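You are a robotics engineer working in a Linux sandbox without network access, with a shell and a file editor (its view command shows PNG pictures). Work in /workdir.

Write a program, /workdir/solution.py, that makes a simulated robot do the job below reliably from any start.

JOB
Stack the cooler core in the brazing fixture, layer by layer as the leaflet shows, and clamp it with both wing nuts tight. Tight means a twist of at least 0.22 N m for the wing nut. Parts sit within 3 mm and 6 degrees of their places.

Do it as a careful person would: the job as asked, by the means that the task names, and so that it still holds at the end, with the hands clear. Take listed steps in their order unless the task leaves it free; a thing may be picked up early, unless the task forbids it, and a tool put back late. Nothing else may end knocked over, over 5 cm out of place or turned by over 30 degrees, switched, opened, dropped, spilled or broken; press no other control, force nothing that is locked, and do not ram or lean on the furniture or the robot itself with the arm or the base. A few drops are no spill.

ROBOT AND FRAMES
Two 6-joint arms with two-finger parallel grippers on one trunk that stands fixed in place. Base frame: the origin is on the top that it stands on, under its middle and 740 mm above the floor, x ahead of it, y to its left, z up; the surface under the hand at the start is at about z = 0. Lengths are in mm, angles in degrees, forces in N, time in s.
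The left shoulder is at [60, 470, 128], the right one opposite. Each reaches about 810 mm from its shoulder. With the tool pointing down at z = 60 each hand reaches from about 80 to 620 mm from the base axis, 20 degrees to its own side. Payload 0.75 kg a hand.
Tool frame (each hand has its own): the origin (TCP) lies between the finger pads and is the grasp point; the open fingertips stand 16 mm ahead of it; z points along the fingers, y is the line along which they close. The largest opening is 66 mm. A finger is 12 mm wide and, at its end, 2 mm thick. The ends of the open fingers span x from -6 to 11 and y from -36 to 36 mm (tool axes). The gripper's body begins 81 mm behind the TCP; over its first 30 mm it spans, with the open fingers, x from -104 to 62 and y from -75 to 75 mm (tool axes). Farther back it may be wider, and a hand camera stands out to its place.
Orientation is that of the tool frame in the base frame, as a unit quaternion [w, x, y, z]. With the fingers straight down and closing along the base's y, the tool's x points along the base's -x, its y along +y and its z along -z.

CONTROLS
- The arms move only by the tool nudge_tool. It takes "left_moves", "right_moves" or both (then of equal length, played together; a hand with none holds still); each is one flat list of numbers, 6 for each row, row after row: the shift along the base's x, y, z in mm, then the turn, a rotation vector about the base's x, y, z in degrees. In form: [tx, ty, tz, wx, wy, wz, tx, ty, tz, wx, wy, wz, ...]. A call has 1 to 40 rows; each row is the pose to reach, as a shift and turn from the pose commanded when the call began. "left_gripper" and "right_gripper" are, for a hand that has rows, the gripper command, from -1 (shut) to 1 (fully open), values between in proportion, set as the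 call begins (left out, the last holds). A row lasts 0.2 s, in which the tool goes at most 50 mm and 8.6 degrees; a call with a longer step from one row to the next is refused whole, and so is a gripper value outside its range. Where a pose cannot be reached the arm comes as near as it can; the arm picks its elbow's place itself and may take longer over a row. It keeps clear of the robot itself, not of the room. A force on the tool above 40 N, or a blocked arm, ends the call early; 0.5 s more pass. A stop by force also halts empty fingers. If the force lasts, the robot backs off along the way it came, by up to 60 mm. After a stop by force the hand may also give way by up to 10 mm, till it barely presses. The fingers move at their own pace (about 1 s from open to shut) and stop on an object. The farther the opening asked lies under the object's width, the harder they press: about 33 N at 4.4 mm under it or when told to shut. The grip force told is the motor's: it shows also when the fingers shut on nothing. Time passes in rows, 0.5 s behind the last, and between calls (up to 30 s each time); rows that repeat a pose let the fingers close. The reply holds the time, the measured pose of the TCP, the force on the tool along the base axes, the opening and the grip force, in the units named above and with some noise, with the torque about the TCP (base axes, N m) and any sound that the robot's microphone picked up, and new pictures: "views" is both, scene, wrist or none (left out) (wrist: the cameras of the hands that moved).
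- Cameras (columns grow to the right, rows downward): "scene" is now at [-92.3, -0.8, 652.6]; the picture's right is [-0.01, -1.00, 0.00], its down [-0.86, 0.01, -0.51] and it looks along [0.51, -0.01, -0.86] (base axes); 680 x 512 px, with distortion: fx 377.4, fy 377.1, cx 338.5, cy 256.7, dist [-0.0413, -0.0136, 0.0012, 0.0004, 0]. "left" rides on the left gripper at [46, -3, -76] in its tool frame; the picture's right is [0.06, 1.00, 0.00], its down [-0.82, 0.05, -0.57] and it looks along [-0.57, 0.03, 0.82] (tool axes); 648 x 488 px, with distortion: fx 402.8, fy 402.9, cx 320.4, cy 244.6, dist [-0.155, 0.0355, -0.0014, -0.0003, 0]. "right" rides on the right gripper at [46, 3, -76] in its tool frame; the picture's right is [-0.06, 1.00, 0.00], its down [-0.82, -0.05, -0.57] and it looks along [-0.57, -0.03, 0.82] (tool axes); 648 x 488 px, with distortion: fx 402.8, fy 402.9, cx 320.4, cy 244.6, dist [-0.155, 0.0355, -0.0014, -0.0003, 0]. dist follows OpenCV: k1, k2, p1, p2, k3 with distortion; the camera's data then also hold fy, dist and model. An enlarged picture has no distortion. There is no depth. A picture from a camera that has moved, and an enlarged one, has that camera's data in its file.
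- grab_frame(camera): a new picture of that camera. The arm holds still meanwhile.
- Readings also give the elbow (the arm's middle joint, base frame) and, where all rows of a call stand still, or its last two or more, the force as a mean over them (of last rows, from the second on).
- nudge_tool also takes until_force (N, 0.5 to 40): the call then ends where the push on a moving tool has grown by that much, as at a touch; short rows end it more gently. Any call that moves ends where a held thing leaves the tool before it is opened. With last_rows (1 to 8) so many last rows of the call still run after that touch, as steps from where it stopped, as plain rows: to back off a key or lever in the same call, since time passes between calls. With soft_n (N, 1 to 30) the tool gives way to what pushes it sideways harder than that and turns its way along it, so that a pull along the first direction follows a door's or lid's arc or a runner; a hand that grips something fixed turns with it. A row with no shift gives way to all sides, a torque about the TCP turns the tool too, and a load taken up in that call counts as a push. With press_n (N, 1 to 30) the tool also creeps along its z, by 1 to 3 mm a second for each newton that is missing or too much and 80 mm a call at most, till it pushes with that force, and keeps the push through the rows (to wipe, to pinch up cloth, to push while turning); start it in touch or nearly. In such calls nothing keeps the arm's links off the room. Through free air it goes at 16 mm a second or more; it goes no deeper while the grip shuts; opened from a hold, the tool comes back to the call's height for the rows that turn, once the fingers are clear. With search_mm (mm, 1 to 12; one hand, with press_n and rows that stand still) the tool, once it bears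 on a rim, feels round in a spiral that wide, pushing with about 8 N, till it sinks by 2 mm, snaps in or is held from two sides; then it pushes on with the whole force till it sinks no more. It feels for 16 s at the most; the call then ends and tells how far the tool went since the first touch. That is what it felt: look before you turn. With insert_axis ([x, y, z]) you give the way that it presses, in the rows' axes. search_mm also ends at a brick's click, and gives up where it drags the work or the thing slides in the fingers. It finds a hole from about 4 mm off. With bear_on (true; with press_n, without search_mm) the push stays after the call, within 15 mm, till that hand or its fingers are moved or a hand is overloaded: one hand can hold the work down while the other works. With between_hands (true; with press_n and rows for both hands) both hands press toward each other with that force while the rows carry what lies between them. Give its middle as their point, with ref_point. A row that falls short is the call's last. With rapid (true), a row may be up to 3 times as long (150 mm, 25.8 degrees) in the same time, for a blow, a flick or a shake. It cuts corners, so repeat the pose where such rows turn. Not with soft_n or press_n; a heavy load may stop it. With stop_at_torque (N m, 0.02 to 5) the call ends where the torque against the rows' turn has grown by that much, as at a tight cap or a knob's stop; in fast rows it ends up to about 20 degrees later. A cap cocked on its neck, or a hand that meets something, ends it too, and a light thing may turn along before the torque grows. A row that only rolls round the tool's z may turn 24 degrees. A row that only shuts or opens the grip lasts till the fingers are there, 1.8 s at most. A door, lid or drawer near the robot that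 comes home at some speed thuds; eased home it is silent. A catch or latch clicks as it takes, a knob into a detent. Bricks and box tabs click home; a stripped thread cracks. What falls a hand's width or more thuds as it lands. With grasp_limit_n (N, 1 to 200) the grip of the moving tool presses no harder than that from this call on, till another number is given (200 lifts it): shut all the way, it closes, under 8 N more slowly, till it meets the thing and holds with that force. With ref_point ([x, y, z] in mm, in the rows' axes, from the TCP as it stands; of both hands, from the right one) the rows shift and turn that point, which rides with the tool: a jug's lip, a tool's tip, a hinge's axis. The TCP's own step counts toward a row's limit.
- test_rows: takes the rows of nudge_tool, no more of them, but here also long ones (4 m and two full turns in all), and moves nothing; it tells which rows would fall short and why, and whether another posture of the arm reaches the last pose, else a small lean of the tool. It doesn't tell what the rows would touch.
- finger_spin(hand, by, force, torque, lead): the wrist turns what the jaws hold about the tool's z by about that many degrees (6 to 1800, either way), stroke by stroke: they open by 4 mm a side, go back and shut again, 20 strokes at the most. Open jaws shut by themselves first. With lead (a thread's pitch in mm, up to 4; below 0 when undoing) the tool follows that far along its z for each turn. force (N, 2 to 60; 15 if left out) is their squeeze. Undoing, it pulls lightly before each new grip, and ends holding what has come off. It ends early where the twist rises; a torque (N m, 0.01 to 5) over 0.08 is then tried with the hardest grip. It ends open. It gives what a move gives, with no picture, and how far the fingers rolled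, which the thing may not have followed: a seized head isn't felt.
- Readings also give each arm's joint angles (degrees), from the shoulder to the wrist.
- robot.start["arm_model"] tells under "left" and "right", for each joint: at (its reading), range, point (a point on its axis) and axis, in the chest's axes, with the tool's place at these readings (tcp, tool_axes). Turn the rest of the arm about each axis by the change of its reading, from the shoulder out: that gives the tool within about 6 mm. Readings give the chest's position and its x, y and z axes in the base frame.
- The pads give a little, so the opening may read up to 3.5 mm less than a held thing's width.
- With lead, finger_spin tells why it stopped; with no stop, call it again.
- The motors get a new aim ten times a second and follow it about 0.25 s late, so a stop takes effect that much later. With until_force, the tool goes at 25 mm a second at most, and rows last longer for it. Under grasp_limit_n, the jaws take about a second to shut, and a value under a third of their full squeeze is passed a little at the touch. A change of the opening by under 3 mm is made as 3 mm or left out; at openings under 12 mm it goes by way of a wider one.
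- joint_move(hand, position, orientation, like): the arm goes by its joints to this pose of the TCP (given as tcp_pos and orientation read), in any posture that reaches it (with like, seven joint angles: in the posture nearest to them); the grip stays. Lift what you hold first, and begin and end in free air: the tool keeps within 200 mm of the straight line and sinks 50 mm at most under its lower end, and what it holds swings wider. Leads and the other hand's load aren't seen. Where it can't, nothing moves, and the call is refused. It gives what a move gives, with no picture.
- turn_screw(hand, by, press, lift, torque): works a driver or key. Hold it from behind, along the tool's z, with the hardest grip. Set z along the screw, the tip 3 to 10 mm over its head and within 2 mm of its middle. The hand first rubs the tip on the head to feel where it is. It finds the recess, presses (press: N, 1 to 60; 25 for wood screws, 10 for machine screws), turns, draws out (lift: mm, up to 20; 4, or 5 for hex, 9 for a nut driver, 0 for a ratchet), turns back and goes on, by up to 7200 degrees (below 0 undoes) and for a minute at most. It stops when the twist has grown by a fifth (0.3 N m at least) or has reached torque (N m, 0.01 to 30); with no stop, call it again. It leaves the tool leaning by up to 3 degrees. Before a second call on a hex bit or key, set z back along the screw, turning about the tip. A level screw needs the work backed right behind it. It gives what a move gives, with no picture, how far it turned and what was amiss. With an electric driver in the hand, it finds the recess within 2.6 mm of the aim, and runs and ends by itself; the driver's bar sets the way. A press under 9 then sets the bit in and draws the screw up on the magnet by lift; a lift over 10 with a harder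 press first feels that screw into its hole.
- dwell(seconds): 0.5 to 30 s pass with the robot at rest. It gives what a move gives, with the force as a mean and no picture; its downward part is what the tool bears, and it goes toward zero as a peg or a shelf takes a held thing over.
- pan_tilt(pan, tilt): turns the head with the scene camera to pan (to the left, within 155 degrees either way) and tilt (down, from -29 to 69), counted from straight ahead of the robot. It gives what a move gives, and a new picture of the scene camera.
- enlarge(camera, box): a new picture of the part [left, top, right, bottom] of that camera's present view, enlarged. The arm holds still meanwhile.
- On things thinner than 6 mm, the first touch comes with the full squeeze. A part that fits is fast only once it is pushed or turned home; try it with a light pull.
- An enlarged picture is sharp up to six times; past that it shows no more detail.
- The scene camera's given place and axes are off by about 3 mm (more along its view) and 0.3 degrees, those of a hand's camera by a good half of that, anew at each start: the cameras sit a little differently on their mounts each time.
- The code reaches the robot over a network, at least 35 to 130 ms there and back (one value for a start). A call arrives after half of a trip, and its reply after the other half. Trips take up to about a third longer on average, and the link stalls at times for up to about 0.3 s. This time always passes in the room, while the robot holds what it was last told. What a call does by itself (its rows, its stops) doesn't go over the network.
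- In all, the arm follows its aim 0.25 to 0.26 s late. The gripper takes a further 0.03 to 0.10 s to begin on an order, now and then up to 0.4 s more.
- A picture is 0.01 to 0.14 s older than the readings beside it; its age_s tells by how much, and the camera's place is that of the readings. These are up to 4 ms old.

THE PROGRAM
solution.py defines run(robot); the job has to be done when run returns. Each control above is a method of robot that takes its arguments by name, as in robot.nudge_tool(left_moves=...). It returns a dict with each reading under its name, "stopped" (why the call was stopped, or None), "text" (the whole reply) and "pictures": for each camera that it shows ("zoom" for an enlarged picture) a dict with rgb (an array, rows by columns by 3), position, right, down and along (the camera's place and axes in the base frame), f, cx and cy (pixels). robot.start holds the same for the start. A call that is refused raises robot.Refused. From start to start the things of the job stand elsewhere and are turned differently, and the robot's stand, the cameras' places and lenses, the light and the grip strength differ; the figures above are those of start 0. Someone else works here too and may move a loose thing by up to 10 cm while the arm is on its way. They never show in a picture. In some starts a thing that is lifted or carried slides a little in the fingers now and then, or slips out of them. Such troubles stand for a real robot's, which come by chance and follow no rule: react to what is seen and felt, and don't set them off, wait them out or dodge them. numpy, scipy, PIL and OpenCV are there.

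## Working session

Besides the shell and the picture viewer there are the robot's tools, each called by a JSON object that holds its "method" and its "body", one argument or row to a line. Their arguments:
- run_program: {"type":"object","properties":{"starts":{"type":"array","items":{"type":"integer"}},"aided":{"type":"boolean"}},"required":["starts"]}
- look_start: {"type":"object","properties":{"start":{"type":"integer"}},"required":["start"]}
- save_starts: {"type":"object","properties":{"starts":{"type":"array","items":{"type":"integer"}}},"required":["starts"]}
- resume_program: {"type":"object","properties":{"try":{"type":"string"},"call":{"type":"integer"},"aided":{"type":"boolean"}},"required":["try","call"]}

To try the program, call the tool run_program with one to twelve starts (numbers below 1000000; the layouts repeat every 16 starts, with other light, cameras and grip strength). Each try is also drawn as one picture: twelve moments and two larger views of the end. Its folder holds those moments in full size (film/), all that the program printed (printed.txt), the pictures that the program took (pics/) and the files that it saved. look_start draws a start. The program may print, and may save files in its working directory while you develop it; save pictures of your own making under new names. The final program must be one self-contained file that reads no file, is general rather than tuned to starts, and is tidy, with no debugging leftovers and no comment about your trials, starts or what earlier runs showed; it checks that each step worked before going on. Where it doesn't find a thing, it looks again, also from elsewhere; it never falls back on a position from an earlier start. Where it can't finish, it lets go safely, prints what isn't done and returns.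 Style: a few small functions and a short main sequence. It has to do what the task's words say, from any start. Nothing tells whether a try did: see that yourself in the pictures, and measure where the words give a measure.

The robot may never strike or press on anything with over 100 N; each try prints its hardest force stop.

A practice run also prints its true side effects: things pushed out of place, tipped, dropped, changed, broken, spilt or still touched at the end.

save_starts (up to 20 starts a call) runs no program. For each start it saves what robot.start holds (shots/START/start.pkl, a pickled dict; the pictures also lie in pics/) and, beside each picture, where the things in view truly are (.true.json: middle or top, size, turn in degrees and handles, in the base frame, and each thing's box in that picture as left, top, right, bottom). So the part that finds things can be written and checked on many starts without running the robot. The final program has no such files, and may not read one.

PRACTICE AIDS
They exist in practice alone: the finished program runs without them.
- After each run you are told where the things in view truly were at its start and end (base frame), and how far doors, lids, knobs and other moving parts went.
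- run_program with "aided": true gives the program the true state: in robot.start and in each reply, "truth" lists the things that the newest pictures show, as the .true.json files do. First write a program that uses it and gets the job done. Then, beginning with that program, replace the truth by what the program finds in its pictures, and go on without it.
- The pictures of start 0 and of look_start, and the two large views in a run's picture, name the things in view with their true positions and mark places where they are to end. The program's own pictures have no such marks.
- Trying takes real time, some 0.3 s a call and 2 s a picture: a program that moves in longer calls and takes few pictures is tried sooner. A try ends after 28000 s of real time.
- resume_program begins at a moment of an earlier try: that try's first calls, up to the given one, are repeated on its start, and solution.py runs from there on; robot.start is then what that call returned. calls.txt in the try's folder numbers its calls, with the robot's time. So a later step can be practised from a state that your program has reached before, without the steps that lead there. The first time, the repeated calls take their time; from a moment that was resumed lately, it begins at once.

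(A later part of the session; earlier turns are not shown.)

```bash
cd /workdir; cat src/30_vision* src/40_survey*
```

```text
# ---------------------------------------------------------------- fitting edges in pictures

def grown(image, by):
    return cv2.dilate(image, cv2.getStructuringElement(cv2.MORPH_ELLIPSE, (2 * by + 1,) * 2))


def softened(maps, tolerance):
    """Maps that also answer up to some pixels beside what they show."""
    return np.stack([cv2.GaussianBlur(grown(m, int(tolerance / 2)), (0, 0), tolerance / 2) for m in maps])


class View:
    """One picture with its lens and the camera's pose as the robot tells it."""

    def __init__(self, picture):
        self.image = cv2.GaussianBlur(picture['rgb'].astype(np.float32), (0, 0), 0.6)
        self.size = np.array(self.image.shape[1::-1])
        self.focal = np.array([picture['f'], picture.get('fy', picture['f'])])
        self.centre = np.array([picture['cx'], picture['cy']])
        self.lens = picture.get('dist', [0] * 5)
        self.pose = from_axes([picture['right'], picture['down'], picture['along']], picture['position'])
        self.open = np.ones(self.image.shape[:2], np.uint8)
        rows = self.image[::4]
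        self.grain = np.median(np.linalg.norm(rows[:, 2:] - rows[:, :-2], axis=2) / (rows[:, 1:-1].mean(2) + 25))

    def pixels(self, points):
        """Where points of the camera's frame show."""
        x, y = np.moveaxis(np.clip(points[..., :2] / np.maximum(points[..., 2:], 1), -1.4, 1.4), -1, 0)
        k1, k2, p1, p2, _ = self.lens
        r2 = x * x + y * y
        gain = 1 + k1 * r2 + k2 * r2 * r2 + 2 * p1 * y + 2 * p2 * x
        return np.stack([x * gain + p2 * r2, y * gain + p1 * r2], -1) * self.focal + self.centre

    def margin(self, pixels):
        return np.minimum(pixels, self.size - 1 - pixels).min(-1)

    def sees(self, pixels):
        seen = self.margin(pixels) > 4
        seen[seen] = self.open[tuple(pixels[seen].round().astype(int).T[::-1])] > 0
        return seen

    def colours(self, pixels):
        return cv2.remap(self.image, pixels.astype(np.float32), None, cv2.INTER_LINEAR,
                         borderMode=cv2.BORDER_REPLICATE)

    def blueness(self, points):
        red, _, blue = self.colours(self.pixels(apply(inverse(self.pose), points))[None])[0].mean(0)
        return np.log(blue / red)

    def cover(self, points, rim):
        """Marks the image of a convex body, and a rim round it, as hidden."""
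        ahead = points[points[:, 2] > 5]
        if len(ahead) > 2:
            hull = cv2.convexHull(self.pixels(ahead).round().astype(np.int32))
            cv2.fillConvexPoly(self.open, hull, 0)
            cv2.polylines(self.open, [hull], True, 0, 2 * rim)

    def edge_maps(self):
        """How much of an edge each pixel shows, for eight directions across it."""
        tone = np.log(self.image + 25)
        gx, gy = cv2.Sobel(tone, -1, 1, 0, scale=1 / 8), cv2.Sobel(tone, -1, 0, 1, scale=1 / 8)
        xx, xy, yy = [cv2.GaussianBlur((a * b).sum(2), (0, 0), 0.8) for a, b in ((gx, gx), (gx, gy), (gy, gy))]
        maps = []
        for angle in np.arange(8) * np.pi / 8:
            c, s = float(np.cos(angle)), float(np.sin(angle))
            across = c * c * xx + 2 * c * s * xy + s * s * yy
            strength = np.sqrt(np.maximum(4 * across - 3 * (xx + yy), 0))
            maps.append(np.clip((strength - 0.012) / 0.05, 0, 1) * self.open)
        return maps

    def nearest_edges(self, pixels, normals, reach):
        """Along each normal: how far off the likeliest edge lies, and how clear it is."""
        steps = np.arange(-reach - 1, reach + 1.01, 0.5)
        lines = pixels[:, None] + steps[:, None] * normals[:, None]
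        aside = normals[:, None, ::-1] * (1, -1)
        profile = sum(self.colours(lines + offset * aside) for offset in (-2, 0, 2)) / 3
        slope = np.linalg.norm(profile[:, 2:] - profile[:, :-2], axis=2) / (profile.mean((1, 2))[:, None] + 25)
        before, at, after, steps = slope[:, :-2], slope[:, 1:-1], slope[:, 2:], steps[2:-2]
        merit = ((at >= before) & (at > after)) * np.minimum(at, 0.12) * np.exp(-1.4 * (steps / reach) ** 2)
        best = np.arange(len(pixels)), merit.argmax(1)
        before, at, after = before[best], at[best], after[best]
        fine = 0.25 * np.clip((before - after) / np.minimum(before - 2 * at + after, -1e-6), -1, 1)
        return steps[best[1]] + fine, np.clip((at - min(self.grain, 0.04)) / 0.04, 0, 1) * (merit[best] > 0)


def expected_edges(view, scene, x, spacing):
    """The edge points that a scene should show: pixels, normals, derivatives by x, and whose they are.

    scene(x) lists (shape, pose in the camera's frame, weight); a weight of 0 only hides the others.
    """
    items = scene(x)
    own, owner, tangents = [], [], []
    for k, (shape, pose, weight) in enumerate(items):
        if weight:
            eye = inverse(pose)[:3, 3]
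            points, along = shape.outline(eye, spacing / weight * max(np.linalg.norm(eye), 90) / view.focal[0])
            own.append(points)
            owner.append(np.full(len(points), k))
            tangents.append(along @ pose[:3, :3].T)
    own, owner, tangents = np.vstack(own), np.concatenate(owner), np.vstack(tangents)

    def in_camera(items):
        poses = np.array([pose for _, pose, _ in items])[owner]
        return np.einsum('nij,nj->ni', poses[:, :3, :3], own) + poses[:, :3, 3]

    points = in_camera(items)
    seen = view.sees(view.pixels(points)) & (points[:, 2] > 20)
    for shape, pose, _ in items:
        back = inverse(pose)
        seen[seen] = ~shape.hides(back[:3, 3], apply(back, points[seen]))
    own, owner, points = own[seen], owner[seen], points[seen]
    pixels = view.pixels(points)
    normals = (view.pixels(points + 0.1 * tangents[seen]) - pixels)[:, ::-1] * (-1, 1)
    normals /= np.linalg.norm(normals, axis=1, keepdims=True) + 1e-9
    slopes = np.stack([(view.pixels(in_camera(scene(x + step))) - pixels) / 0.01 for step in np.eye(len(x)) / 100], -1)
    return pixels, normals, slopes, owner


def search(view, scene, prior, tolerances=(12, 8, 5, 3, 2)):
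    """A rough fit from afar: many guesses at x, the best of which breed while the tolerance shrinks."""
    size = len(prior)
    pixels, normals, slopes, _ = expected_edges(view, scene, np.zeros(size), 8)
    if len(pixels) < 10:
        return np.zeros(size)
    random = np.random.default_rng(0)
    some = random.permutation(len(pixels))[:300]
    pixels, normals, slopes = pixels[some], normals[some], slopes[some]
    direction = np.round(np.arctan2(normals[:, 1], normals[:, 0]) / np.pi * 8).astype(int) % 8
    stiffness, effect = np.linalg.inv(prior), np.einsum('nij,nik->jk', slopes, slopes) / len(slopes)
    guesses = random.normal(size=(4000, size)) @ np.linalg.cholesky(prior).T * 1.3
    sharp = view.edge_maps()
    for tolerance in tolerances:
        maps = softened(sharp, tolerance)
        jitter = np.linalg.cholesky(np.linalg.inv(effect * size / tolerance ** 2 + 4 * stiffness))
        for _ in range(2):
            shifts = (guesses @ slopes.reshape(-1, size).T).reshape(len(guesses), -1, 2)
            at = np.clip(pixels + shifts + 0.5, 0, view.size - 1).astype(int)
            merit = maps[direction, at[..., 1], at[..., 0]].mean(1) - 0.003 * (guesses @ stiffness * guesses).sum(1)
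            best = guesses[np.argsort(-merit)[:80]]
            guesses = np.vstack([best, np.repeat(best, 20, 0) + random.normal(size=(1600, size)) @ jitter.T])
    return best[0]


class Fit:
    """The x, drawn toward 0 by its prior covariance, that lays scenes on the edges of their views."""

    def __init__(self, shots, prior, guess=None, reaches=(5, 3, 3)):
        self.x = np.zeros(len(prior)) if guess is None else guess
        stiffness = np.linalg.inv(prior)
        for reach in reaches:
            rows = [self.measure(view, scene, reach) for view, scene in shots]
            slopes, offsets, clear, self.owner = (np.concatenate(part) for part in zip(*rows))
            step = np.zeros(len(prior))
            for _ in range(6):
                weights = clear / (1 + ((offsets - slopes @ step) / (0.3 * reach)) ** 2) ** 2 / 4
                information = slopes.T @ (slopes * weights[:, None]) + stiffness
                step = np.linalg.solve(information, slopes.T @ (weights * offsets) - stiffness @ self.x)
            self.x = self.x + step
        self.covariance = np.linalg.inv(information)
        self.matched, self.slopes = clear * (np.abs(offsets - slopes @ step) < 0.6 * reach), slopes

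    def measure(self, view, scene, reach):
        pixels, normals, slopes, owner = expected_edges(view, scene, self.x, 7)
        offsets, clear = view.nearest_edges(pixels, normals, reach) if len(pixels) else (owner, owner)
        return np.einsum('ni,nij->nj', normals, slopes), offsets, clear, owner

    def quality(self, item=None):
        """The share of the expected edges that were found, of all items or of one."""
        mine = self.matched if item is None else self.matched[self.owner == item]
        return mine.sum() / max(len(mine), 12)

    def support(self, unknowns):
        """The least share that was found of the edges that tell one of these unknowns."""
        telling = self.slopes[:, unknowns] ** 2
        return (self.matched @ telling / (telling.sum(0) + 1)).min()


def crest_match(view, kind, pose, doubt):
    """Shifts a fin in its plane till its crests cover the bright stripes that show. Gives how well, and the pose."""
    (axis, count), size = CRESTS[kind], SIZES[kind]
    order, cell = [axis, 1 - axis, 2], size[axis] / (count + 0.5) / 12
    comb = np.zeros((12 * count - 11, round(size[1 - axis] / cell)), np.float32)
    comb[::12] = 1
    across, along = ((np.arange(length + 80) - (length + 79) / 2) * cell for length in comb.shape)
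    points = np.stack(np.broadcast_arrays(across[:, None], along, size[2]), -1)[..., order]
    pixels = view.pixels(apply(inverse(view.pose) @ pose, points))
    tone, seen = np.log(view.colours(pixels).mean(2) + 25), view.sees(pixels)
    stripes = cv2.dilate(tone - (np.roll(tone, 6, 0) + np.roll(tone, -6, 0)) / 2, np.ones((3, 1))) * seen
    usual = np.maximum(cv2.dilate(cv2.blur(cv2.dilate(stripes, np.ones((13, 1))), (15, 25)), np.ones((25, 25))), 0.1)
    merit = cv2.matchTemplate(np.float32((np.clip(stripes / usual, 0, 1) - 0.35) * seen), comb, cv2.TM_CCORR)
    merit /= 0.65 * max((seen[40:-40, 40:-40] * comb).sum(), comb.sum() / 4)
    shifts = (np.indices(merit.shape).reshape(2, -1).T[:, order[:2]] - 40) * cell
    merit = merit.ravel() - 0.002 * (shifts ** 2 / np.diag(doubt)[:2]).sum(1)
    return merit.max(), pose @ flat(*shifts[merit.argmax()])


def locate_fin(view, fin, doubt):
    """Corrects a fin's pose in its plane by its crests, whose edges are too alike to fit. Tells whether it shows."""
    merit, pose = max((crest_match(view, fin.kind, fin.pose @ flat(yaw=yaw), doubt)
                       for yaw in np.arange(-10, 10.1, 0.5) if yaw ** 2 <= 4 * doubt[5, 5]), key=first)
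    if merit > 0.35:
        fin.pose = pose
    return merit > 0.35


def locate(view, thing, doubt, screens=(), must_tell=(0, 1), guesses=None, least=0.45):
    """Corrects a thing's pose, or the best of several guesses at it, by a view.

    Gives the doubt that is left, or None if the thing doesn't show there.
    """
    if thing.kind in CRESTS and (lies_flat(thing.pose) or not thing.astray):
        return doubt if locate_fin(view, thing, doubt) else None
    back = inverse(view.pose)
    screens = [(other.shape, back @ other.pose, 0) for other in screens if other is not thing]

    def merit(fit):
        return fit.quality() + sum(fit.support([unknown]) for unknown in must_tell)

    def fitted(pose):
        def scene(x):
            return [(thing.shape, back @ moved(pose, x), 1), *screens]
        fits = [Fit([(view, scene)], doubt, guess) for guess in (search(view, scene, doubt), None)]
        if thing.kind == 'long bar' and 0 in must_tell:  # its small ends count for little in the search
            rest = max(fits, key=merit).x[1:]
            fits += [Fit([(view, scene)], doubt, np.r_[x, rest]) for x in np.linspace(-2, 2, 11) * np.sqrt(doubt[0, 0])]
        return max(fits, key=merit), pose
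    fit, pose = max(map(fitted, guesses or [thing.pose]), key=lambda entry: entry[0].quality())
    if fit.quality() < least or fit.support(must_tell) < 0.25:
        return None
    thing.pose = moved(pose, fit.x)
    return fit.covariance

# ---------------------------------------------------------------- the table as the head camera sees it

MAP_CORNER, MAP_SIZE, MAP_HEIGHT = np.array([-80, -600]), (800, 1240), 5.0
WANTED = {'fixture': 1, 'graphite block': 1, 'thick plate': 2, 'thin sheet': 2, 'wide fin': 2, 'pressure bar': 1,
          'narrow fin': 1, 'long bar': 2, 'short bar': 4, 'wing nut': 2}
SMALL = {'short bar', 'wing nut'}
ROBOT = [(0, 0, [(25, 50), (700, 30)]), *[(60, y, [(10, 108), (75, 70), (250, 58)]) for y in (-470, 470)]]


def cells(points):
    """Indices into a map, which has one cell to the square mm."""
    indices = np.clip(points[..., :2] - MAP_CORNER + 0.5, 0, np.subtract(MAP_SIZE, 1)).astype(int)
    return indices[..., 0], indices[..., 1]


def paint(image, points, value, corner=MAP_CORNER):
    hull = cv2.convexHull(((points[:, 1::-1] - corner[::-1]) * 16).round().astype(np.int32))
    cv2.fillConvexPoly(image, hull, value, cv2.LINE_8, 4)


def relief(bodies):
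    """A map of how high some bodies stand."""
    heights = np.zeros(MAP_SIZE, np.float32)
    for body in sorted(bodies, key=lambda body: body[:, 2].max()):
        paint(heights, body, body[:, 2].max())
    return heights


class TopView:
    """A camera's pictures laid flat on the table, with where they differ from its bare top."""

    def __init__(self, views):
        self.views, self.eye = views, views[0].pose[:3, 3]
        layers = np.array([self.laid_flat(view) for view in views])
        best = np.take_along_axis(layers, layers[..., 3:].argmax(0)[None], 0)[0]
        seen, self.light = best[..., 3] > 0, best[..., :3].mean(2)
        tint = cv2.GaussianBlur(best[..., :3] / (3 * self.light[..., None] + 3), (0, 0), 0.7)
        bare = np.median(tint[seen], axis=0)
        for _ in range(2):
            plain = seen & (np.abs(tint - bare).sum(2) < 0.05)
            bare = self.smooth(tint * plain[..., None]) / self.smooth(plain)[..., None]
        self.filled = np.where(seen, np.clip((np.abs(tint - bare).sum(2) - 0.035) / 0.04, 0, 1), 1).astype(np.float32)
        self.redder = (tint - bare) @ (1, 0, -1)
        self.light /= self.smooth(self.light * plain) / self.smooth(plain)
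        wide = cv2.distanceTransform((self.filled > 0.3).astype(np.uint8), cv2.DIST_L2, 5) > 66
        bulky = cv2.distanceTransform(1 - wide.astype(np.uint8), cv2.DIST_L2, 5) < 70
        self.filled[bulky] *= 0.4
        self.unknown = self.filled.copy()

    @staticmethod
    def laid_flat(view):
        """A view's colours at each place of the map, and how far inside the picture the place lies."""
        places = np.dstack([*np.indices(MAP_SIZE), np.zeros(MAP_SIZE)]) + (*MAP_CORNER, MAP_HEIGHT)
        pixels = view.pixels(apply(inverse(view.pose), places))
        return np.dstack([view.colours(pixels), np.float32(view.margin(pixels) * view.sees(pixels))])

    @staticmethod
    def smooth(image):
        small = cv2.resize(image.astype(np.float32), None, fx=0.05, fy=0.05, interpolation=cv2.INTER_AREA)
        return cv2.resize(cv2.GaussianBlur(small, (0, 0), 3), MAP_SIZE[::-1]) + 1e-6

    def silhouette(self, kind, pose):
        """A thing's image in the map: the window that it lies in, and the masks of all of it and of its top."""
        def image(points):
            rays = apply(pose, points) - self.eye
            return self.eye + rays * (MAP_HEIGHT - self.eye[2]) / rays[:, 2:]
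        points = image(SHAPES[kind].points)
        low, high = np.array(cells(points.min(0) - 10)), np.array(cells(points.max(0) + 10)) + 1
        whole, top = np.zeros((2, *(high - low)), np.uint8)
        for body in SHAPES[kind].bodies:
            paint(whole, image(body), 1, MAP_CORNER + low)
            paint(top, image(body[body[:, 2] > 0.4 * body[:, 2].max()]), 1, MAP_CORNER + low)
        return np.s_[low[0]:high[0], low[1]:high[1]], whole, top

    def likeness(self, kind, pose, filled=None):
        """Near 1 where a thing of that kind fills its image and has bare table round it."""
        window, whole, top = self.silhouette(kind, pose)
        filled = (self.unknown if filled is None else filled)[window]
        inside = min(cv2.mean(filled, part)[0] for part in (top, top & grown(1 - top, 4)))
        return inside - cv2.mean(filled, grown(whole, 6) - grown(whole, 1))[0]

    def merit(self, kind, pose):
        """The likeness, less fines for a wrong tone: all is greyer than the table, graphite darker, plates lighter."""
        window, _, top = self.silhouette(kind, pose)
        lighter, redder = np.median(self.light[window][top > 0]) - 0.95, np.median(self.redder[window][top > 0])
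        wrong = lighter if kind == 'graphite block' else -lighter if kind in ON_RACK else 0
        return self.likeness(kind, pose) - np.clip(wrong, 0, 0.3) - np.clip(10 * redder, 0, 0.5)

    def explain(self, thing):
        window, whole, _ = self.silhouette(thing.kind, thing.pose)
        self.unknown[window][grown(whole, 3) > 0] = 0

    def proposals(self, kind):
        """The places (x, y, yaw) where a box of that kind's size fits best."""
        length, width = np.array(SIZES[kind][:2]) // 4 * 2 + 1
        small = cv2.resize(self.unknown, None, fx=0.5, fy=0.5, interpolation=cv2.INTER_AREA)
        found, rise = [], (RACK_TOP * (kind in ON_RACK) + SIZES[kind][2] / 2 - MAP_HEIGHT) / self.eye[2]
        for yaw in range(0, 180, 5):
            turn = cv2.getRotationMatrix2D(np.divide(small.shape[::-1], 2), -yaw, 1)
            turn[:, 2] += 370 - np.divide(small.shape[::-1], 2)
            turned = cv2.warpAffine(small, turn, (740, 740), borderValue=1)
            box, near, far = (cv2.boxFilter(turned, -1, (int(width + rim), int(length + rim)), normalize=False)
                              for rim in (0, 2, 10))
            merit = box / (length * width) - (far - near) / (8 * (length + width + 12))
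            for i, j in np.argwhere((merit > 0.3) & (merit == cv2.dilate(merit, np.ones((9, 9))))):
                place = 2 * (cv2.invertAffineTransform(turn) @ (j, i, 1))[::-1] + MAP_CORNER + 0.5
                found.append((merit[i, j], *(place + (self.eye[:2] - place) * rise), yaw))
        best = []
        for _, *place in sorted(found, reverse=True):
            inside = np.abs(place[:2] - MAP_CORNER - np.divide(MAP_SIZE, 2)) < np.divide(MAP_SIZE, 2) - 30
            if len(best) < 20 and inside.all() and all(np.hypot(*np.subtract(place, other)[:2]) > 25 for other in best):
                best.append(place)
        return best

    def settle(self, kind, place):
        """The pose near a place at which a thing of that kind fits its image best."""
        def pose(x):
            return flat(x[0], x[1], RACK_TOP * (kind in ON_RACK), x[2])

        def unlike(x):
            return -self.likeness(kind, pose(x), self.filled)
        if kind == 'wing nut':
            place = min((np.add(place, (*shift, turn)) for shift in product((-6, 0, 6), repeat=2)
                         for turn in range(0, 180, 20)), key=unlike)
        simplex = np.vstack([np.zeros(3), np.diag([4, 4, 300 / max(SIZES[kind])])]) + place
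        options = {'initial_simplex': simplex, 'xatol': 0.3, 'fatol': 0.01}
        return pose(minimize(unlike, place, method='Nelder-Mead', options=options).x)

    def tallest_unknown(self):
        """For each place, how tall something unexplained may stand there and still fit the picture."""
        there = cv2.morphologyEx((self.unknown > 0.3).astype(np.uint8), cv2.MORPH_OPEN, np.ones((7, 7)))
        solid, heights = there, there * np.float32(15)
        for height in range(15, 200, 10):
            scale = (self.eye[2] - MAP_HEIGHT) / (self.eye[2] - height)
            stretch = np.c_[np.eye(2) * scale, (self.eye[:2] - MAP_CORNER)[::-1] * (1 - scale)]
            solid = solid & cv2.warpAffine(there, stretch, MAP_SIZE[::-1], borderValue=1,
                                           flags=cv2.INTER_NEAREST | cv2.WARP_INVERSE_MAP)
            heights += solid * np.float32(10)
        heights[:45 - MAP_CORNER[0]] = 0
        for x, y, rings in ROBOT:
            paint(heights, circle(x, y, 0, rings[0][1] + 15), 0)
        return heights


def missing(things):
    """The kinds of which there are too few, each as often as it lacks."""
    return [kind for kind, count in WANTED.items() for _ in range(count - sum(t.kind == kind for t in things))]


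def take_stock(top, things):
    """Adds those things to a list that it lacks and that show in a top view, the big ones first."""
    for thing in things:
        top.explain(thing)
    for group in (SIZES.keys() - SMALL, SMALL, SMALL):
        found = [Thing(kind, top.settle(kind, place))
                 for kind in sorted(group & set(missing(things))) for place in top.proposals(kind)]
        while found := [t for t in found if t.kind in missing(things) and top.merit(t.kind, t.pose) > 0.45]:
            best = max(found, key=lambda t: top.merit(t.kind, t.pose))
            found.remove(best)
            if top.merit(best.kind, best.pose) + sharpen(top.views, best) > 1.25:
                things.append(best)
                top.explain(best)
    return things


def head_shots(views, things, poses):
    """The views that show one of the things, each with its scene; poses(x) gives the map's and the things'."""
    def scene(view):
        def items(x):
            world, places = poses(x)
            back = inverse(view.pose) @ world
            return [(thing.shape, back @ place, 1) for thing, place in zip(things, places)]
        return items
    middles = np.array([thing.pose[:3, 3] for thing in things])
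    return [(view, scene(view)) for view in views
            if view.margin(view.pixels(apply(inverse(view.pose), middles))).max() > -40]


def sharpen(views, thing):
    """Shifts and turns a thing on its support till its edges fit; gives the share of them that was found."""
    def pose(x):
        return thing.pose @ flat(x[0], x[1], 0, x[2])
    shots = head_shots(views, [thing], lambda x: (np.eye(4), [pose(x)]))
    if not shots:
        return 0
    fit = Fit(shots, spread(2, 2, 3), reaches=(3, 2, 2))
    thing.pose = pose(fit.x)
    return fit.quality()


class Head:
    """The scene camera. It keeps one aim, so that all its pictures share one error."""

    TILES = [(left, top, left + 240, top + 181) for top in (108, 282) for left in (10, 220, 430)]

    def __init__(self, robot):
        self.robot, self.correction = robot, np.eye(4)
        self.whole = View(robot.pan_tilt(pan=0, tilt=58)['pictures']['scene'])

    def enlarged(self, box):
        view = View(self.robot.enlarge(camera='scene', box=[int(edge) for edge in box])['pictures']['zoom'])
        view.pose = self.correction @ view.pose
        return view

    def picture(self):
        view = View(self.robot.grab_frame(camera='scene')['pictures']['scene'])
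        view.pose = self.correction @ view.pose
        return view

    def tiles(self):
        return [self.enlarged(box) for box in self.TILES]

    def close_up(self, points):
        pixels = self.whole.pixels(apply(inverse(self.correction @ self.whole.pose), points))
        half = self.whole.size * max((np.ptp(pixels, axis=0) / self.whole.size).max() + 0.02, 1 / 6) / 2
        middle = np.clip((pixels.min(0) + pixels.max(0)) / 2, half, self.whole.size - half)
        return self.enlarged([*(middle - half), *(middle + half)])

    def level(self, views, things):
        """Corrects the camera's height and lean, and the views', so that the big things have their known sizes."""
        things = [thing for thing in things if 'fin' not in thing.kind and thing.size[0] > 100]
        eye = views[0].pose[:3, 3]

        def poses(x):
            error = frame(eye) @ frame((0, 0, x[0]), (x[1], x[2], 0)) @ frame(-eye)
            places = []
            for thing, (dx, dy, dz, turn) in zip(things, x[3:].reshape(-1, 4)):
                seen, ray = apply(error, thing.pose[:3, 3]), error[:3, :3] @ (thing.pose[:3, 3] - eye)
                middle = seen + ray * (thing.pose[2, 3] + dz - seen[2]) / ray[2]
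                places.append(flat(*(middle + (dx, dy, 0)), yaw_of(thing.pose) + turn))
            return inverse(error), places
        prior = spread(6, 0.4, 0.4, *[(2, 2, 3 if thing.kind in ON_RACK else 0.1, 2) for thing in things])
        self.correction = inverse(poses(Fit(head_shots(views, things, poses), prior).x)[0])
        for view in views:
            view.pose = self.correction @ view.pose
```

```bash
cd /workdir; cat src/45_hunt* src/50_arm* src/60_bench*
```

```text
# ---------------------------------------------------------------- finding a thing that lies anyhow

ASTRAY = spread(3, 3, 3, 2, 2, 3)


def changes(view, before):
    """Clues to a thing: a view with maps of its new edges, by direction, and a last one of where it has changed."""
    change = np.log(view.image + 25) - np.log(before.image + 25)
    change = cv2.blur(np.abs(change - np.median(change, axis=(0, 1))).mean(2), (3, 3))
    edges = [np.maximum(new - grown(old, 1), 0) for new, old in zip(view.edge_maps(), before.edge_maps())]
    return view, edges + [np.where(before.open, np.clip(change / 0.08 - 0.4, 0, 1), np.float32(0.3))]


def features(view, thing):
    """Clues to a thing: a view with maps of its edges, by direction, and a last one of where stripes show a fin."""
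    edges = view.edge_maps()
    stripes = cv2.morphologyEx(np.max(edges, axis=0), cv2.MORPH_CLOSE, np.ones((7, 7)))
    return view, edges + [cv2.morphologyEx(stripes, cv2.MORPH_OPEN, np.ones((11, 11))) * (thing.kind in CRESTS)]


def looked_up(view, maps, which, pixels):
    at = np.clip(pixels + 0.5, 0, view.size - 1).astype(int)
    return maps[which, at[..., 1], at[..., 0]] * (view.margin(pixels) > 0)


def placed(poses, points):
    return np.swapaxes(poses[:, :3, :3] @ points.T + poses[:, :3, 3:], 1, 2)


def agreement(thing, poses, view, maps):
    """For many poses of a thing at once: how well a view's clues show its edges, and its area with a border."""
    shape, poses = thing.shape, inverse(view.pose) @ poses
    points, along, edge = shape.along_edges(np.arange(len(shape.starts)), shape.lengths.sum() / 90)
    starts, scale = view.pixels(placed(poses, points)), view.focal[0] / poses[:, 2, 3:]
    runs = view.pixels(placed(poses, points + along)) - starts
    eyes = np.c_[-np.einsum('nji,nj->ni', poses[:, :3, :3], poses[:, :3, 3]), np.ones(len(poses))]
    lengths = np.linalg.norm(runs, axis=2) + 1e-9
    shown, border = (lengths / scale * mask[:, edge] for mask in (shape.shown(eyes), shape.bordering(eyes)))
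    across = np.round(np.arctan2(runs[..., 0], -runs[..., 1]) / np.pi * 8).astype(int) % 8
    edges = looked_up(view, maps, across, starts) - 0.1 * (view.margin(starts) > 0)
    out = runs[..., ::-1] * (1, -1) * (3 * scale / lengths)[..., None]
    out *= np.sign((out * (starts - starts.mean(1, keepdims=True))).sum(2, keepdims=True))
    area = looked_up(view, maps, 8, starts - out) - 0.7 * looked_up(view, maps, 8, starts + out)
    return (edges * shown).sum(1) / (0.5 * shown.sum(1) + 28) + 0.6 * (area * border).sum(1) / (border.sum(1) + 5)


def plausibility(thing, poses, ground):
    """For many poses of a thing at once: a fine for sinking into the ground, and a prize for lying flat on it."""
    inner = np.maximum(np.subtract(thing.size, 8), 0)
    underside = placed(poses, lattice(block(*inner[:2], 0), (20, 20, 99))[::2])
    gaps = underside[..., 2] - ground[cells(underside)]
    sunk = np.clip(-gaps, 0, 10).mean(1) + np.maximum(-placed(poses, thing.shape.points)[..., 2].min(1), 0)
    hovering = np.minimum(np.abs(np.percentile(gaps, 15, axis=1)), np.abs(poses[:, 2, 3] - RACK_TOP) + 1)
    return lies_flat(poses) * (0.3 - 0.04 * np.minimum(hovering, 8)) - 0.05 * sunk


def motions(shifts, turns):
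    poses = np.tile(np.eye(4), (len(shifts), 1, 1))
    poses[:, :3, :3], poses[:, :3, 3] = turns.as_matrix(), shifts
    return poses


def first_guesses(thing, evidence, ground, around, reach, random, count=24000):
    """Poses of a thing's middle near a point, mostly where the pictures have changed; every other one lies flat."""
    places = random.normal(around[:2], reach, (8 * count, 2))
    places = np.c_[places, ground[cells(places)] + thing.size[2] / 2 + 60 * random.random(len(places)) ** 4]
    odds = 0.02 + sum(looked_up(view, maps, 8, view.pixels(apply(inverse(view.pose), places))) for view, maps in evidence)
    turns = np.c_[random.uniform(0, 360, count), random.laplace(0, 20, (count, 2)) * (np.arange(count) % 2)[:, None]]
    return motions(random.choice(places, count, p=odds / odds.sum()), Rotation.from_euler('ZYX', turns, degrees=True))


def hunt(thing, evidence, ground, around, reach):
    """The pose near a point that agrees best with the clues of several views; many guesses improve side by side."""
    random, middle, poses = np.random.default_rng(), frame((0, 0, -thing.size[2] / 2)), None
    radii = np.sqrt(np.sum(np.square(thing.size)) - np.square(thing.size)) / 2

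    def merits(poses):
        return (sum(agreement(thing, poses @ middle, *clues) for clues in soft) + plausibility(thing, poses @ middle, ground)
                - 0.03 * ((poses[:, :2, 3] - around[:2]) ** 2).sum(1) / reach ** 2)
    for tolerance, count in ((8, 200), (5, 75), (3, 30), (1.5, 10), (0.8, 3)):
        soft = [(view, softened(maps, tolerance * view.focal[0] / np.linalg.norm(view.pose[:3, 3] - around)))
                for view, maps in evidence]
        poses = first_guesses(thing, soft, ground, around, reach, random) if poses is None else poses
        poses = poses[np.argsort(-np.hstack([merits(part) for part in np.array_split(poses, 6)]))]
        poses = np.vstack([poses[lies_flat(poses)][:count], poses[~lies_flat(poses)][:count]])
        for _ in range(5):
            brood = np.repeat(poses, 1200 // count, 0)
            steps = random.normal(size=(len(brood), 6)) * tolerance * 0.6 * random.lognormal(0, 0.7, (len(brood), 1))
            steps[::1200 // count], steps[lies_flat(brood), 3:5] = 0, 0
            brood = brood @ motions(steps[:, :3], Rotation.from_rotvec(steps[:, 3:] / radii))
            poses = brood[merits(brood).reshape(len(poses), -1).argmax(1) + np.arange(0, len(brood), 1200 // count)]
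    best = poses[merits(poses).argmax()]
    alike = [frame(turn=turn) for turn in Rotation.create_group('O').as_rotvec(degrees=True)]
    alike = [best @ turn for turn in alike if np.allclose(np.abs(turn[:3, :3]) @ thing.size, thing.size)]
    return (best if thing.kind == 'wing nut' else max(alike, key=lambda pose: pose[2, 2])) @ middle

# ---------------------------------------------------------------- the arms

DOWN = frame(turn=(0, 180, 0))
JOINTS = [0, 1, 3, 4, 5, 6]
WAIST, SHOULDER, ELBOW, ROLL, PITCH, SPIN = range(6)
FULL_GAP = 66.0
SCATTER = np.array([0.06, 0.12, 0.08, 0.08, 0.08, 0.08])
LAGS = np.array([(-0.15, 0.1), (-0.05, 0.6), (0, 0.7), (-0.12, 0.12), (-0.15, 0.2), (-0.18, 0.12)])
STIFFNESS = np.array([150, 150, 150, 20, 20, 20])  # N m a radian
FIRST_DOUBT = spread(1.5, 1.5, 1.5, 2.5, 2.5, 2, [3] * 3, [1.5] * 3, [0.2] * 3)


def pointing_down(x, y, z, yaw=0, lean=0):
    return flat(x, y, z, yaw) @ DOWN @ frame(turn=(0, lean, 0))


class Chain:
    """An arm's links, as its model tells them."""

    def __init__(self, model, chest):
        self.zero, self.limits, self.axes = (np.array(model[key])[JOINTS] for key in ('at', 'range', 'axis'))
        self.limits[[ELBOW, PITCH], 0] = 19, 6  # neither may straighten
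        self.axes /= np.linalg.norm(self.axes, axis=1, keepdims=True)
        self.pivots = np.array(model['point'])[JOINTS] + chest
        self.tool = from_axes(model['tool_axes'], np.add(model['tcp'], chest))
        self.sense = np.sign(self.axes[SPIN] @ self.tool[:3, 2])

    def motion(self, joints):
        """The tool's pose, and its shift and turn along the base's axes for a degree of each joint."""
        pose, axes, pivots = np.eye(4), [], []
        for axis, pivot, angle in zip(self.axes, self.pivots, joints - self.zero):
            axes.append(pose[:3, :3] @ axis)
            pivots.append(apply(pose, pivot))
            link = frame(turn=axis * angle)
            link[:3, 3] = pivot - link[:3, :3] @ pivot
            pose = pose @ link
        pose = pose @ self.tool
        return pose, np.c_[np.radians(np.cross(axes, pose[:3, 3] - pivots)), axes].T

    def pose(self, joints):
        return self.motion(joints)[0]

    def solve(self, pose, joints=None):
        """The joints for a pose, next to the given ones or else with the elbow up; None if out of reach."""
        if joints is None:
            bearing = pose[:3, 3] - self.pivots[WAIST]
            joints = np.array([np.degrees(np.arctan2(bearing[1], bearing[0])) * self.axes[WAIST, 2], 10, 80, 0, 80, 0])
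            start = self.pose(joints)
            joints[SPIN] = step_between(start, pose)[5] * self.sense
        for _ in range(25):
            now, slopes = self.motion(joints)
            step = np.linalg.solve(slopes.T @ slopes + 1e-4 * np.eye(6), slopes.T @ row_between(now, pose))
            joints = joints + step * min(1, 25 / (np.abs(step).max() + 1e-9))
            if np.abs(step).max() < 1e-3:
                return joints
        return None


class Arm:
    """One arm with its gripper and camera. Its poses are the true ones, in the head camera's map.

    The errors of its readings are six joint offsets, a shift of its foot and six of the camera's mount.
    A joint rests anywhere between two lags behind its aim, and moves only once the aim has passed one.
    """

    def __init__(self, robot, hand):
        self.robot, self.hand, self.side = robot, hand, 1 if hand == 'left' else -1
        self.chain = Chain(robot.start['arm_model'][hand], robot.start['chest position'])
        self.errors, self.doubt, self.lags = np.zeros(15), FIRST_DOUBT, LAGS
        self.held, self.hold, self.grip, self.halted, self.asked, self.tried = None, None, None, False, {}, []
        self.read(robot.start)
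        self.aim = self.joints
        self.mount = inverse(self.chain.tool) @ View(robot.start['pictures'][hand]).pose

    def read(self, reply):
        self.reply, self.gap = reply, reply[f'{self.hand}_finger_gap']
        told = frame(reply[f'{self.hand}_tcp_pos'])
        told[:3, :3] = Rotation.from_quat(np.roll(reply[f'{self.hand}_orientation'], -1)).as_matrix()
        joints = np.array(reply[f'{self.hand}_joint angles'])[JOINTS]
        pose, slopes = self.chain.motion(joints)
        self.joints = joints + np.linalg.solve(slopes.T @ slopes + np.eye(6), slopes.T @ row_between(pose, told))

    def pose_at(self, joints, errors=None):
        errors = self.errors if errors is None else errors
        return frame(errors[6:9]) @ self.chain.pose(joints + errors[:6])

    @property
    def pose(self):
        return self.pose_at(self.joints)

    def joints_for(self, pose, near=None, spare=1):
        """The readings at which the tool truly has that pose; None if it can't, with some degrees to spare."""
        joints = self.chain.solve(frame(-self.errors[6:9]) @ pose, None if near is None else near + self.errors[:6])
        if joints is None:
            return None
        joints -= self.errors[:6]
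        if near is None:
            joints[SPIN] = (joints[SPIN] + 180) % 360 - 180
        room = np.minimum(joints - self.chain.limits[:, 0], self.chain.limits[:, 1] - joints)
        return joints if (room > spare).all() else None

    def need(self, pose, near=None):
        joints = self.joints_for(pose, near)
        if joints is None:
            raise Trouble(f'the {self.hand} arm does not reach {pose[:3, 3].round()}')
        return joints

    # ------------------------------------------------------------ moving

    def sag(self, joints):
        """How far each joint yields to a weight of 1 N on the tool."""
        return -np.degrees(np.degrees(self.chain.motion(joints)[1][2]) / 1000 / STIFFNESS)

    def strain(self, joints, weight):
        """The torque on the shoulder, in N m, from the arm itself and a weight on the tool."""
        own = np.sin(np.radians(joints[SHOULDER] + np.array([11.3, joints[ELBOW]]))) @ (6.8, 4.15)
        return own + weight * np.radians(self.sag(joints)[SHOULDER]) * STIFFNESS[SHOULDER]

    def lags_at(self, joints):
        """How far each joint rests behind its aim after a turn up and down; both grow with the load."""
        carried = self.sag(joints) * (self.held.weight if self.held else 0)
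        own = np.outer(np.arange(6) == SHOULDER, (0.04, 0.235)) * self.strain(joints, 0)
        return self.lags + own + carried[:, None]

    def moves(self, aims):
        """A list of joint aims as the robot's rows."""
        rows = np.array([row_between(self.chain.pose(self.aim), self.chain.pose(aim)) for aim in aims])
        for before, turn in zip(rows[:, 3:], rows[1:, 3:]):
            if np.linalg.norm(turn - before) > 180:
                turn -= 360 * turn / np.linalg.norm(turn)
        return {f'{self.hand}_moves': rows.ravel().tolist()}

    def meets_body(self, poses):
        """Asks whether the robot would stop the arm short of its own body on a way through some poses."""
        key = poses[-1].round(2).tobytes(), self.held is None
        if key not in self.asked:
            if self.held is None and self.gap < FULL_GAP - 3:
                self.set_gap(FULL_GAP)
            aims = [self.joints_for(pose) for pose in poses]
            self.asked[key] = any(aim is None for aim in aims) or 'body' in self.robot.test_rows(
                **self.moves([*np.linspace(self.aim, aims[0], 5)[1:], *aims[1:]]))['text']
        return self.asked[key]

    def send(self, aims, **options):
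        """Plays a list of joint aims, one row each. Gives why the robot stopped, or None."""
        for begin in range(0, len(aims), 20):
            part, lag = aims[begin:begin + 20], self.joints - self.aim
            self.read(self.robot.nudge_tool(**self.moves(part), **options))
            self.aim = part[-1]
            stopped = self.reply['stopped'] or ('it fell short' if 'out of reach' in self.reply['text'] else None)
            if stopped:
                self.aim, self.halted = self.joints - lag, True
            if self.held and ('left the tool' in (stopped or '') or self.gap < self.hold.width / 2):
                lost, self.held = self.held, None
                lost.astray, lost.pose = True, self.pose @ self.grip
                raise Trouble(f'the {lost.kind} slipped out of the {self.hand} hand')
            if stopped:
                return stopped
        return None

    def jump(self, joints):
        """Goes by the joints to an aim that is told outright, so that the aim is known again."""
        pose = self.chain.pose(joints)
        self.read(self.robot.joint_move(
            hand=self.hand, position=pose[:3, 3].tolist(), like=np.insert(joints, 2, 0).tolist(),
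            orientation=np.roll(Rotation.from_matrix(pose[:3, :3]).as_quat(), 1).tolist()))
        self.aim, self.halted = joints, False

    def follow(self, path, push=None, **options):
        """Leads the joints along a path of readings with their lags taken up, then slackens the aim against creep.

        Where the tool may touch something, push is how hard it bears down, in N. Elsewhere, what is
        left of the way tells how the lags have changed.
        """
        turns = np.diff(np.vstack([self.joints, path]), axis=0)
        moving = np.abs(turns).sum(0) > 0.04
        edge = np.arange(6), (turns[-2:].sum(0) < 0).astype(int)
< truncated lines 276-413 >
...0]).T
        prior = slopes @ self.doubt @ slopes.T + spread([0.4] * 3, [0.08] * 3)
        marks = [(t.shape, back @ t.pose, 0 if 'fin' in t.kind else 1) for t in things]

        def scene(x):
            undo = inverse(frame(x[:3], x[3:]))
            return [(shape, undo @ pose, weight) for shape, pose, weight in marks]
        fit = Fit([(view, scene)], prior, search(view, scene, prior))
        if fit.quality() > 0.6:
            gain = self.doubt @ slopes.T @ np.linalg.inv(prior)
            self.errors = self.errors + gain @ fit.x
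            self.doubt = self.doubt - gain @ (prior - fit.covariance) @ gain.T
        return fit.quality() > 0.6


def eased(count):
    """Shares of a way, from just past 0 to 1, that begin and end slowly."""
    return (1 - np.cos(np.linspace(0, np.pi, max(count, 1) + 1)[1:])) / 2



# ---------------------------------------------------------------- the bench, and where a hand fits

TRAVEL_HEIGHT, LOOK_HEIGHT = 140, 30
MOST_STRAIN = 11.8  # N m that a shoulder surely lifts
MOST_COST = 120  # a dearer plan would run the fingers into something
MOST_LEAN = {1: 42, -1: 52}  # with the hand's camera on top and underneath
SPARE = np.array([7, 7, 4, 7, 7, 7])  # degrees that a plan leaves to each joint's limit
HALF_TURN = flat(yaw=180)


def both_ways(pose):
    return pose, pose @ HALF_TURN


def lowest(thing, pose):
    return apply(pose, thing.shape.points)[:, 2].min()


def lattice(corners, spacing):
    """Points all through a body that is given by its eight corners."""
    points = np.reshape(corners, (2, 2, 2, 3)).astype(float)
    for axis in range(3):
        ends = np.moveaxis(points, axis, 0)
        count = int(np.linalg.norm(ends[1] - ends[0], axis=-1).max() / spacing[axis]) + 2
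        points = np.moveaxis(np.linspace(ends[0], ends[1], count), 0, axis)
    return points.reshape(-1, 3)


FINGER_POINTS = np.vstack([lattice(FINGER, (6, 6, 3)), lattice(KNUCKLE, (7, 7, 30))])
BODY_POINTS = np.vstack([lattice(HAND_CAMERA, (7, 7, 30)), lattice(HAND_BODY, (8, 8, 90))])


class Hold:
    """A way to grip a thing: the tool's pose in its frame, the width between the jaws, and what it costs."""

    def __init__(self, kind, offset, lean, roll=0, shallow=False, crosswise=False, leeway=12):
        self.width = SIZES[kind][not crosswise]
        self.opening = min(self.width + (8 if kind == 'narrow fin' else 14), FULL_GAP)
        roll *= np.degrees(np.arcsin(7.5 / self.opening))
        height = (4.3 if roll else -2 if shallow else GRIPS[kind][0]) + 5.15 * abs(np.sin(np.radians(lean)))
        self.pose = (flat(yaw=90 * crosswise) @ frame((offset, 0, height), (roll, 0, 0))
                     @ pointing_down(0, 0, 0, 0, lean) @ frame(-TIP))
        self.cost = (lean / 10) ** 2 + (offset / leeway) ** 2 + 6 * bool(roll) + 2 * shallow + crosswise


def holds(thing, rough, sliding):
    """The holds that suit the fixture, or also rougher ones that only serve to bring a thing nearer; cheapest first."""
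    kind, farthest = thing.kind, 70 if sliding else 60 if rough and (thing.astray or thing.weight < 0.5) else 20
    leeway = 40 if sliding else 7 if kind == 'pressure bar' else 12 if farthest == 20 else 20
    offsets = {'wing nut': [0], 'short bar': [-3, 3]}.get(kind, np.linspace(-farthest, farthest, 7 if farthest == 60 else 5))
    leans = range(-40, 41, 5) if rough else [0] if kind == 'wing nut' else range(-25, 26, 5)
    rolls = (0, -1, 1) if rough and kind not in ON_RACK else [0]
    found = [Hold(kind, *choice, leeway=leeway) for choice in product(offsets, leans, rolls, {False, kind in ON_RACK})]
    if rough and kind == 'short bar':
        found += [Hold(kind, offset, lean, crosswise=True) for offset, lean in product((0, -18, 18), leans)]
    return sorted(found, key=lambda hold: hold.cost)


Plan = namedtuple('Plan', 'cost thing arm hold start end sliding', defaults=[None] * 6)


class Bench:
    """The robot, the things of the job, and a map of how high everything stands."""

    def __init__(self, robot):
        self.robot, self.arms = robot, [Arm(robot, hand) for hand in ('left', 'right')]
        self.head, self.things, self.fixture, self.frame, self.before = None, [], None, None, None
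        self.unknown, self.room = np.zeros(MAP_SIZE), np.full(MAP_SIZE, np.inf)

    def set_up(self):
        """Maps the table and ties both arms to that map."""
        for arm in self.arms:
            arm.park()
            if not any(arm.find_mount(picture) for picture in arm.first_pictures()):
                raise Trouble(f'the {arm.hand} camera does not show its fingers')
        self.head, self.things, self.fixture = Head(self.robot), [], None
        views = self.head.tiles()
        self.head.level(views, take_stock(TopView(views), []))
        self.survey(views)
        if 'fixture' in missing(self.things):
            raise Trouble('the fixture is not to be seen')
        self.fixture = next(thing for thing in self.things if thing.kind == 'fixture')
        if self.fixture.pose[0, 1] < 0:
            self.fixture.pose = self.fixture.pose @ HALF_TURN
        self.frame = apply(self.fixture.pose, self.fixture.shape.points)
        locate(self.close_up(), self.fixture, spread(1, 1, 0.3, 0.05, 0.05, 0.5))
        for arm in self.arms:
            self.calibrate(arm)

    def survey(self, views=None):
        """Maps the table anew with both arms out of the way."""
        for arm in self.arms:
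            arm.park()
        top = TopView(views or self.head.tiles())
        self.things = take_stock(top, [thing for thing in self.things if thing.stacked or thing.astray
                                       or thing is self.fixture or top.likeness(thing.kind, thing.pose) > 0.6])
        self.unknown = np.minimum(grown(top.tallest_unknown(), 2), np.maximum(self.unknown, 25 if self.fixture else 200))
        self.room = cv2.distanceTransform((np.maximum(self.unknown, self.heights()) < 100).astype(np.uint8),
                                          cv2.DIST_L2, 5)

    def look_around(self):
        """Looks from above, with the hands' cameras, for the things that the head does not show."""
        for arm in self.arms:
            for x, y, yaw in ((200, 330, 0), (420, 400, 0), (480, 150, 0), (250, 30, 0), (330, 300, -180)):
                pose = pointing_down(x, y * arm.side, 220, yaw * arm.side, 15)
                if missing(self.things) and arm.joints_for(pose, spare=SPARE) is not None:
                    arm.travel(pose)
                    take_stock(TopView([arm.picture()]), self.things)
            arm.park()

    def close_up(self):
        return self.head.close_up(apply(self.fixture.pose, self.fixture.shape.points))

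    def overview(self):
        """The table and the fixture, in the same two pictures each time. Notes where the fixture has got to."""
        for arm in self.arms:
            arm.park()
        views, seen = [self.head.picture(), self.head.close_up(self.frame)], copy(self.fixture)
        if locate(views[1], seen, spread(8, 8, 0.05, 0.02, 0.02, 4), self.stack()) is None:
            raise Trouble('the fixture is not where it was')
        shift = seen.pose @ inverse(self.fixture.pose)
        if np.linalg.norm(step_between(self.fixture.pose, seen.pose) * (1, 1, 0, 0, 0, 1.5)) > 1.2:
            for thing in (self.fixture, *self.stack()):
                thing.pose = shift @ thing.pose
        return views

    def vacate(self, thing):
        """Masks the place that a thing has left in the last overview, so that it won't count as a change."""
        for view in self.before if not thing.astray else ():
            view.cover(apply(inverse(view.pose) @ thing.pose, thing.shape.points), 3)

    def calibrate(self, arm):
        """Lets an arm take its bearings from several sides."""
        (x, y), side = self.fixture.pose[:2, 3], arm.side
        matched = 0
        for place in [(x, y + 130 * side, 230, -90 * side, 0), (x + 140, 200 * side, 200, 0, 0),
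                      (x + 30, 330 * side, 180, -90 * side, -15), (x, y + 50 * side, 150, -90 * side, 10),
                      (x + 120, 170 * side, 160, -150 * side, 0), (x + 170, 280 * side, 160, -40 * side, 15)]:
            if arm.joints_for(pointing_down(*place), spare=SPARE) is not None:
                arm.travel(pointing_down(*place))
                matched += arm.take_bearings(self.landmarks())
        arm.park()
        if matched < 3:
            raise Trouble(f'the {arm.hand} arm did not find its bearings')

    def landmarks(self):
        return [thing for thing in self.things if thing.sure and not thing.astray]

    def stack(self):
        return [thing for thing in self.things if thing.stacked]

    def loose(self, kind):
        """The things of a kind that are yet to be stacked; only those that got away, if there are any."""
        things = [thing for thing in self.things if thing.kind == kind and not thing.stacked]
        return [thing for thing in things if thing.astray] or things

    def bodies(self, without, sunk=0):
        """The bodies of the known things but one; those of the fixture's base and the stack may be sunk."""
        return [apply(raised(thing.pose, -sunk * (thing.stacked or body is SHAPES['fixture'].bodies[0])), body)
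                for thing in self.things if thing is not without for body in thing.shape.bodies]

    def heights(self, without=None):
        """The map of what a hand keeps clear of. The base and the stack are sunk, as the fingers touch their tops."""
        return grown(relief([post(x, y, ring) for x, y, rings in ROBOT for ring in rings] + self.bodies(without, 8)), 2)

    def hover(self, arm, pose):
        """The nearest pose at travelling height, within reach, where the hand has room to turn."""
        shifts = np.array([(x, y, TRAVEL_HEIGHT - pose[2, 3]) for x, y in product(range(-200, 201, 10), repeat=2)])
        poses = np.repeat(pose[None], len(shifts), 0)
        poses[:, :3, 3] += shifts
        fine = (arm.stretch(poses) < 590) & (self.room[cells(poses[:, :3, 3] - 90 * pose[:3, 2])] > 135)
        return poses[np.argmin(np.linalg.norm(shifts, axis=1) + 1e3 * ~fine)]

    def overhang(self, hold, place):
        """A fine for fingers that stand over the fin beside a short bar's place."""
        bar, finger = apply(inverse(self.fixture.pose), [place[:3, 3], apply(place @ hold.pose, TIP - (0, 0, 9))])
        return 5 * max(0, 77.5 - abs(finger[0])) * (np.hypot(abs(bar[0]) - 75, bar[1]) < 2)

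    def effort(self, arm, hold, place, rise, heights, weight):
        """What it costs an arm to come down on a place with a weight, the last part straight; inf if it can't."""
        pose = place @ hold.pose
        high = raised(pose, rise)
        if max(arm.stretch(pose), arm.stretch(high)) > 603:
            return np.inf
        hover = self.hover(arm, high)
        postures = [arm.joints_for(p, spare=SPARE) for p in (pose, high, hover)]
        if (any(joints is None or arm.strain(joints, weight) > MOST_STRAIN for joints in postures)
                or np.ptp(postures, axis=0).max() > 100):
            return np.inf
        hand = np.vstack([BODY_POINTS, *on_jaws(FINGER_POINTS, hold.opening)])
        way = [apply(high, hand) + share * (hover - high)[:3, 3] for share in np.linspace(0, 1, 6)]
        points = np.array([apply(pose, hand), *way])
        known, unknown = (ground[cells(points)] > np.maximum(points[..., 2] - 3, 0)
                          for ground in (heights, self.unknown))
        if known[:, :len(BODY_POINTS)].any() or points[0, :, 2].min() < -3.5 or points[0, :len(BODY_POINTS), 2].min() < 5:
            return np.inf
        for x, y, rings in ROBOT:
            inward = np.r_[(x, y) - apply(pose, (0, 0, -75))[:2], 0]
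            distance = np.linalg.norm(inward)
            if distance < rings[0][1] + 100 and arm.meets_body([hover, *frame(inward * 6 / distance) @ [high, raised(pose, -8)]]):
                return np.inf
        straight = max(0, 45 - min(joints[ELBOW] for joints in postures[:2])) / 15
        repeats = sum(np.linalg.norm(row_between(tried, pose)) < 8 for tried in arm.tried)
        touches = 30 * known.any() + known.sum() + 4 * unknown.any() + unknown.sum() / 50
        return straight ** 2 + 2 * repeats + touches + self.overhang(hold, place)

    def plan(self, thing, start, goal, rise=LOOK_HEIGHT, rough=False, sliding=False):
        """The cheapest way to carry or slide a thing between two poses."""
        best, heights, weight = Plan(MOST_COST), self.heights(without=thing), 0 if sliding else thing.weight
        for hold, arm in product(holds(thing, rough, sliding), self.arms):
            if hold.cost >= best.cost:
                break
            starts = [(self.effort(arm, hold, pose, LOOK_HEIGHT, heights, weight), pose) for pose in both_ways(start)]
            if hold.cost + min(map(first, starts)) < best.cost:
                ends = [(self.effort(arm, hold, pose, rise, heights, weight), pose) for pose in both_ways(goal)]
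                for (taking, taken), (leaving, left) in (zip if sliding else product)(starts, ends):
                    best = min(best, Plan(hold.cost + taking + leaving, thing, arm, hold, taken, left, sliding), key=first)
        return best

    def bare(self, thing, margin):
        """A test of whether a thing would have bare table round it at a pose."""
        taken = grown(np.uint8(np.maximum(self.unknown, self.heights(without=thing)) > 0), margin)
        taken[:-MAP_CORNER[0]] = 1  # behind the head
        outline = lattice(block(*thing.size), (10, 10, 99))
        return lambda pose: not taken[cells(apply(pose, outline))].any()

    def free_spots(self, thing):
        """Bare places on the table for a thing, those that both arms reach best coming first."""
        spots = [flat(x, y, 0, yaw) for x, y, yaw in product(range(160, 480, 20), range(-300, 301, 20), (0, 45, 90, 135))]
        return sorted(filter(self.bare(thing, 16), spots), key=lambda spot: max(arm.stretch(spot @ DOWN) for arm in self.arms))

    def slides(self, thing):
        """Places to which a thing can be slid over bare table, as near to each arm as may be."""
        bare, spots = self.bare(thing, 6), []
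        for step in circle(0, 0, 0, 10):
            spots += takewhile(bare, (frame(step * count) @ thing.pose for count in range(1, 21)))
        return [spot for arm in self.arms
                for spot in sorted(spots, key=lambda spot: max(arm.stretch(spot @ DOWN), 440))[:9:4]]

    def relays(self, thing):
        """Plans that only bring a thing to a handier place."""
        if thing.weight > 2:
            yield from (self.plan(thing, thing.pose, spot, rough=True, sliding=True) for spot in self.slides(thing))
        if thing.astray:
            yield self.plan(thing, thing.pose, thing.home, rough=True)
        if thing.kind != 'thin sheet':
            yield from (self.plan(thing, thing.pose, spot, rough=True) for spot in self.free_spots(thing)[:40:5])
```

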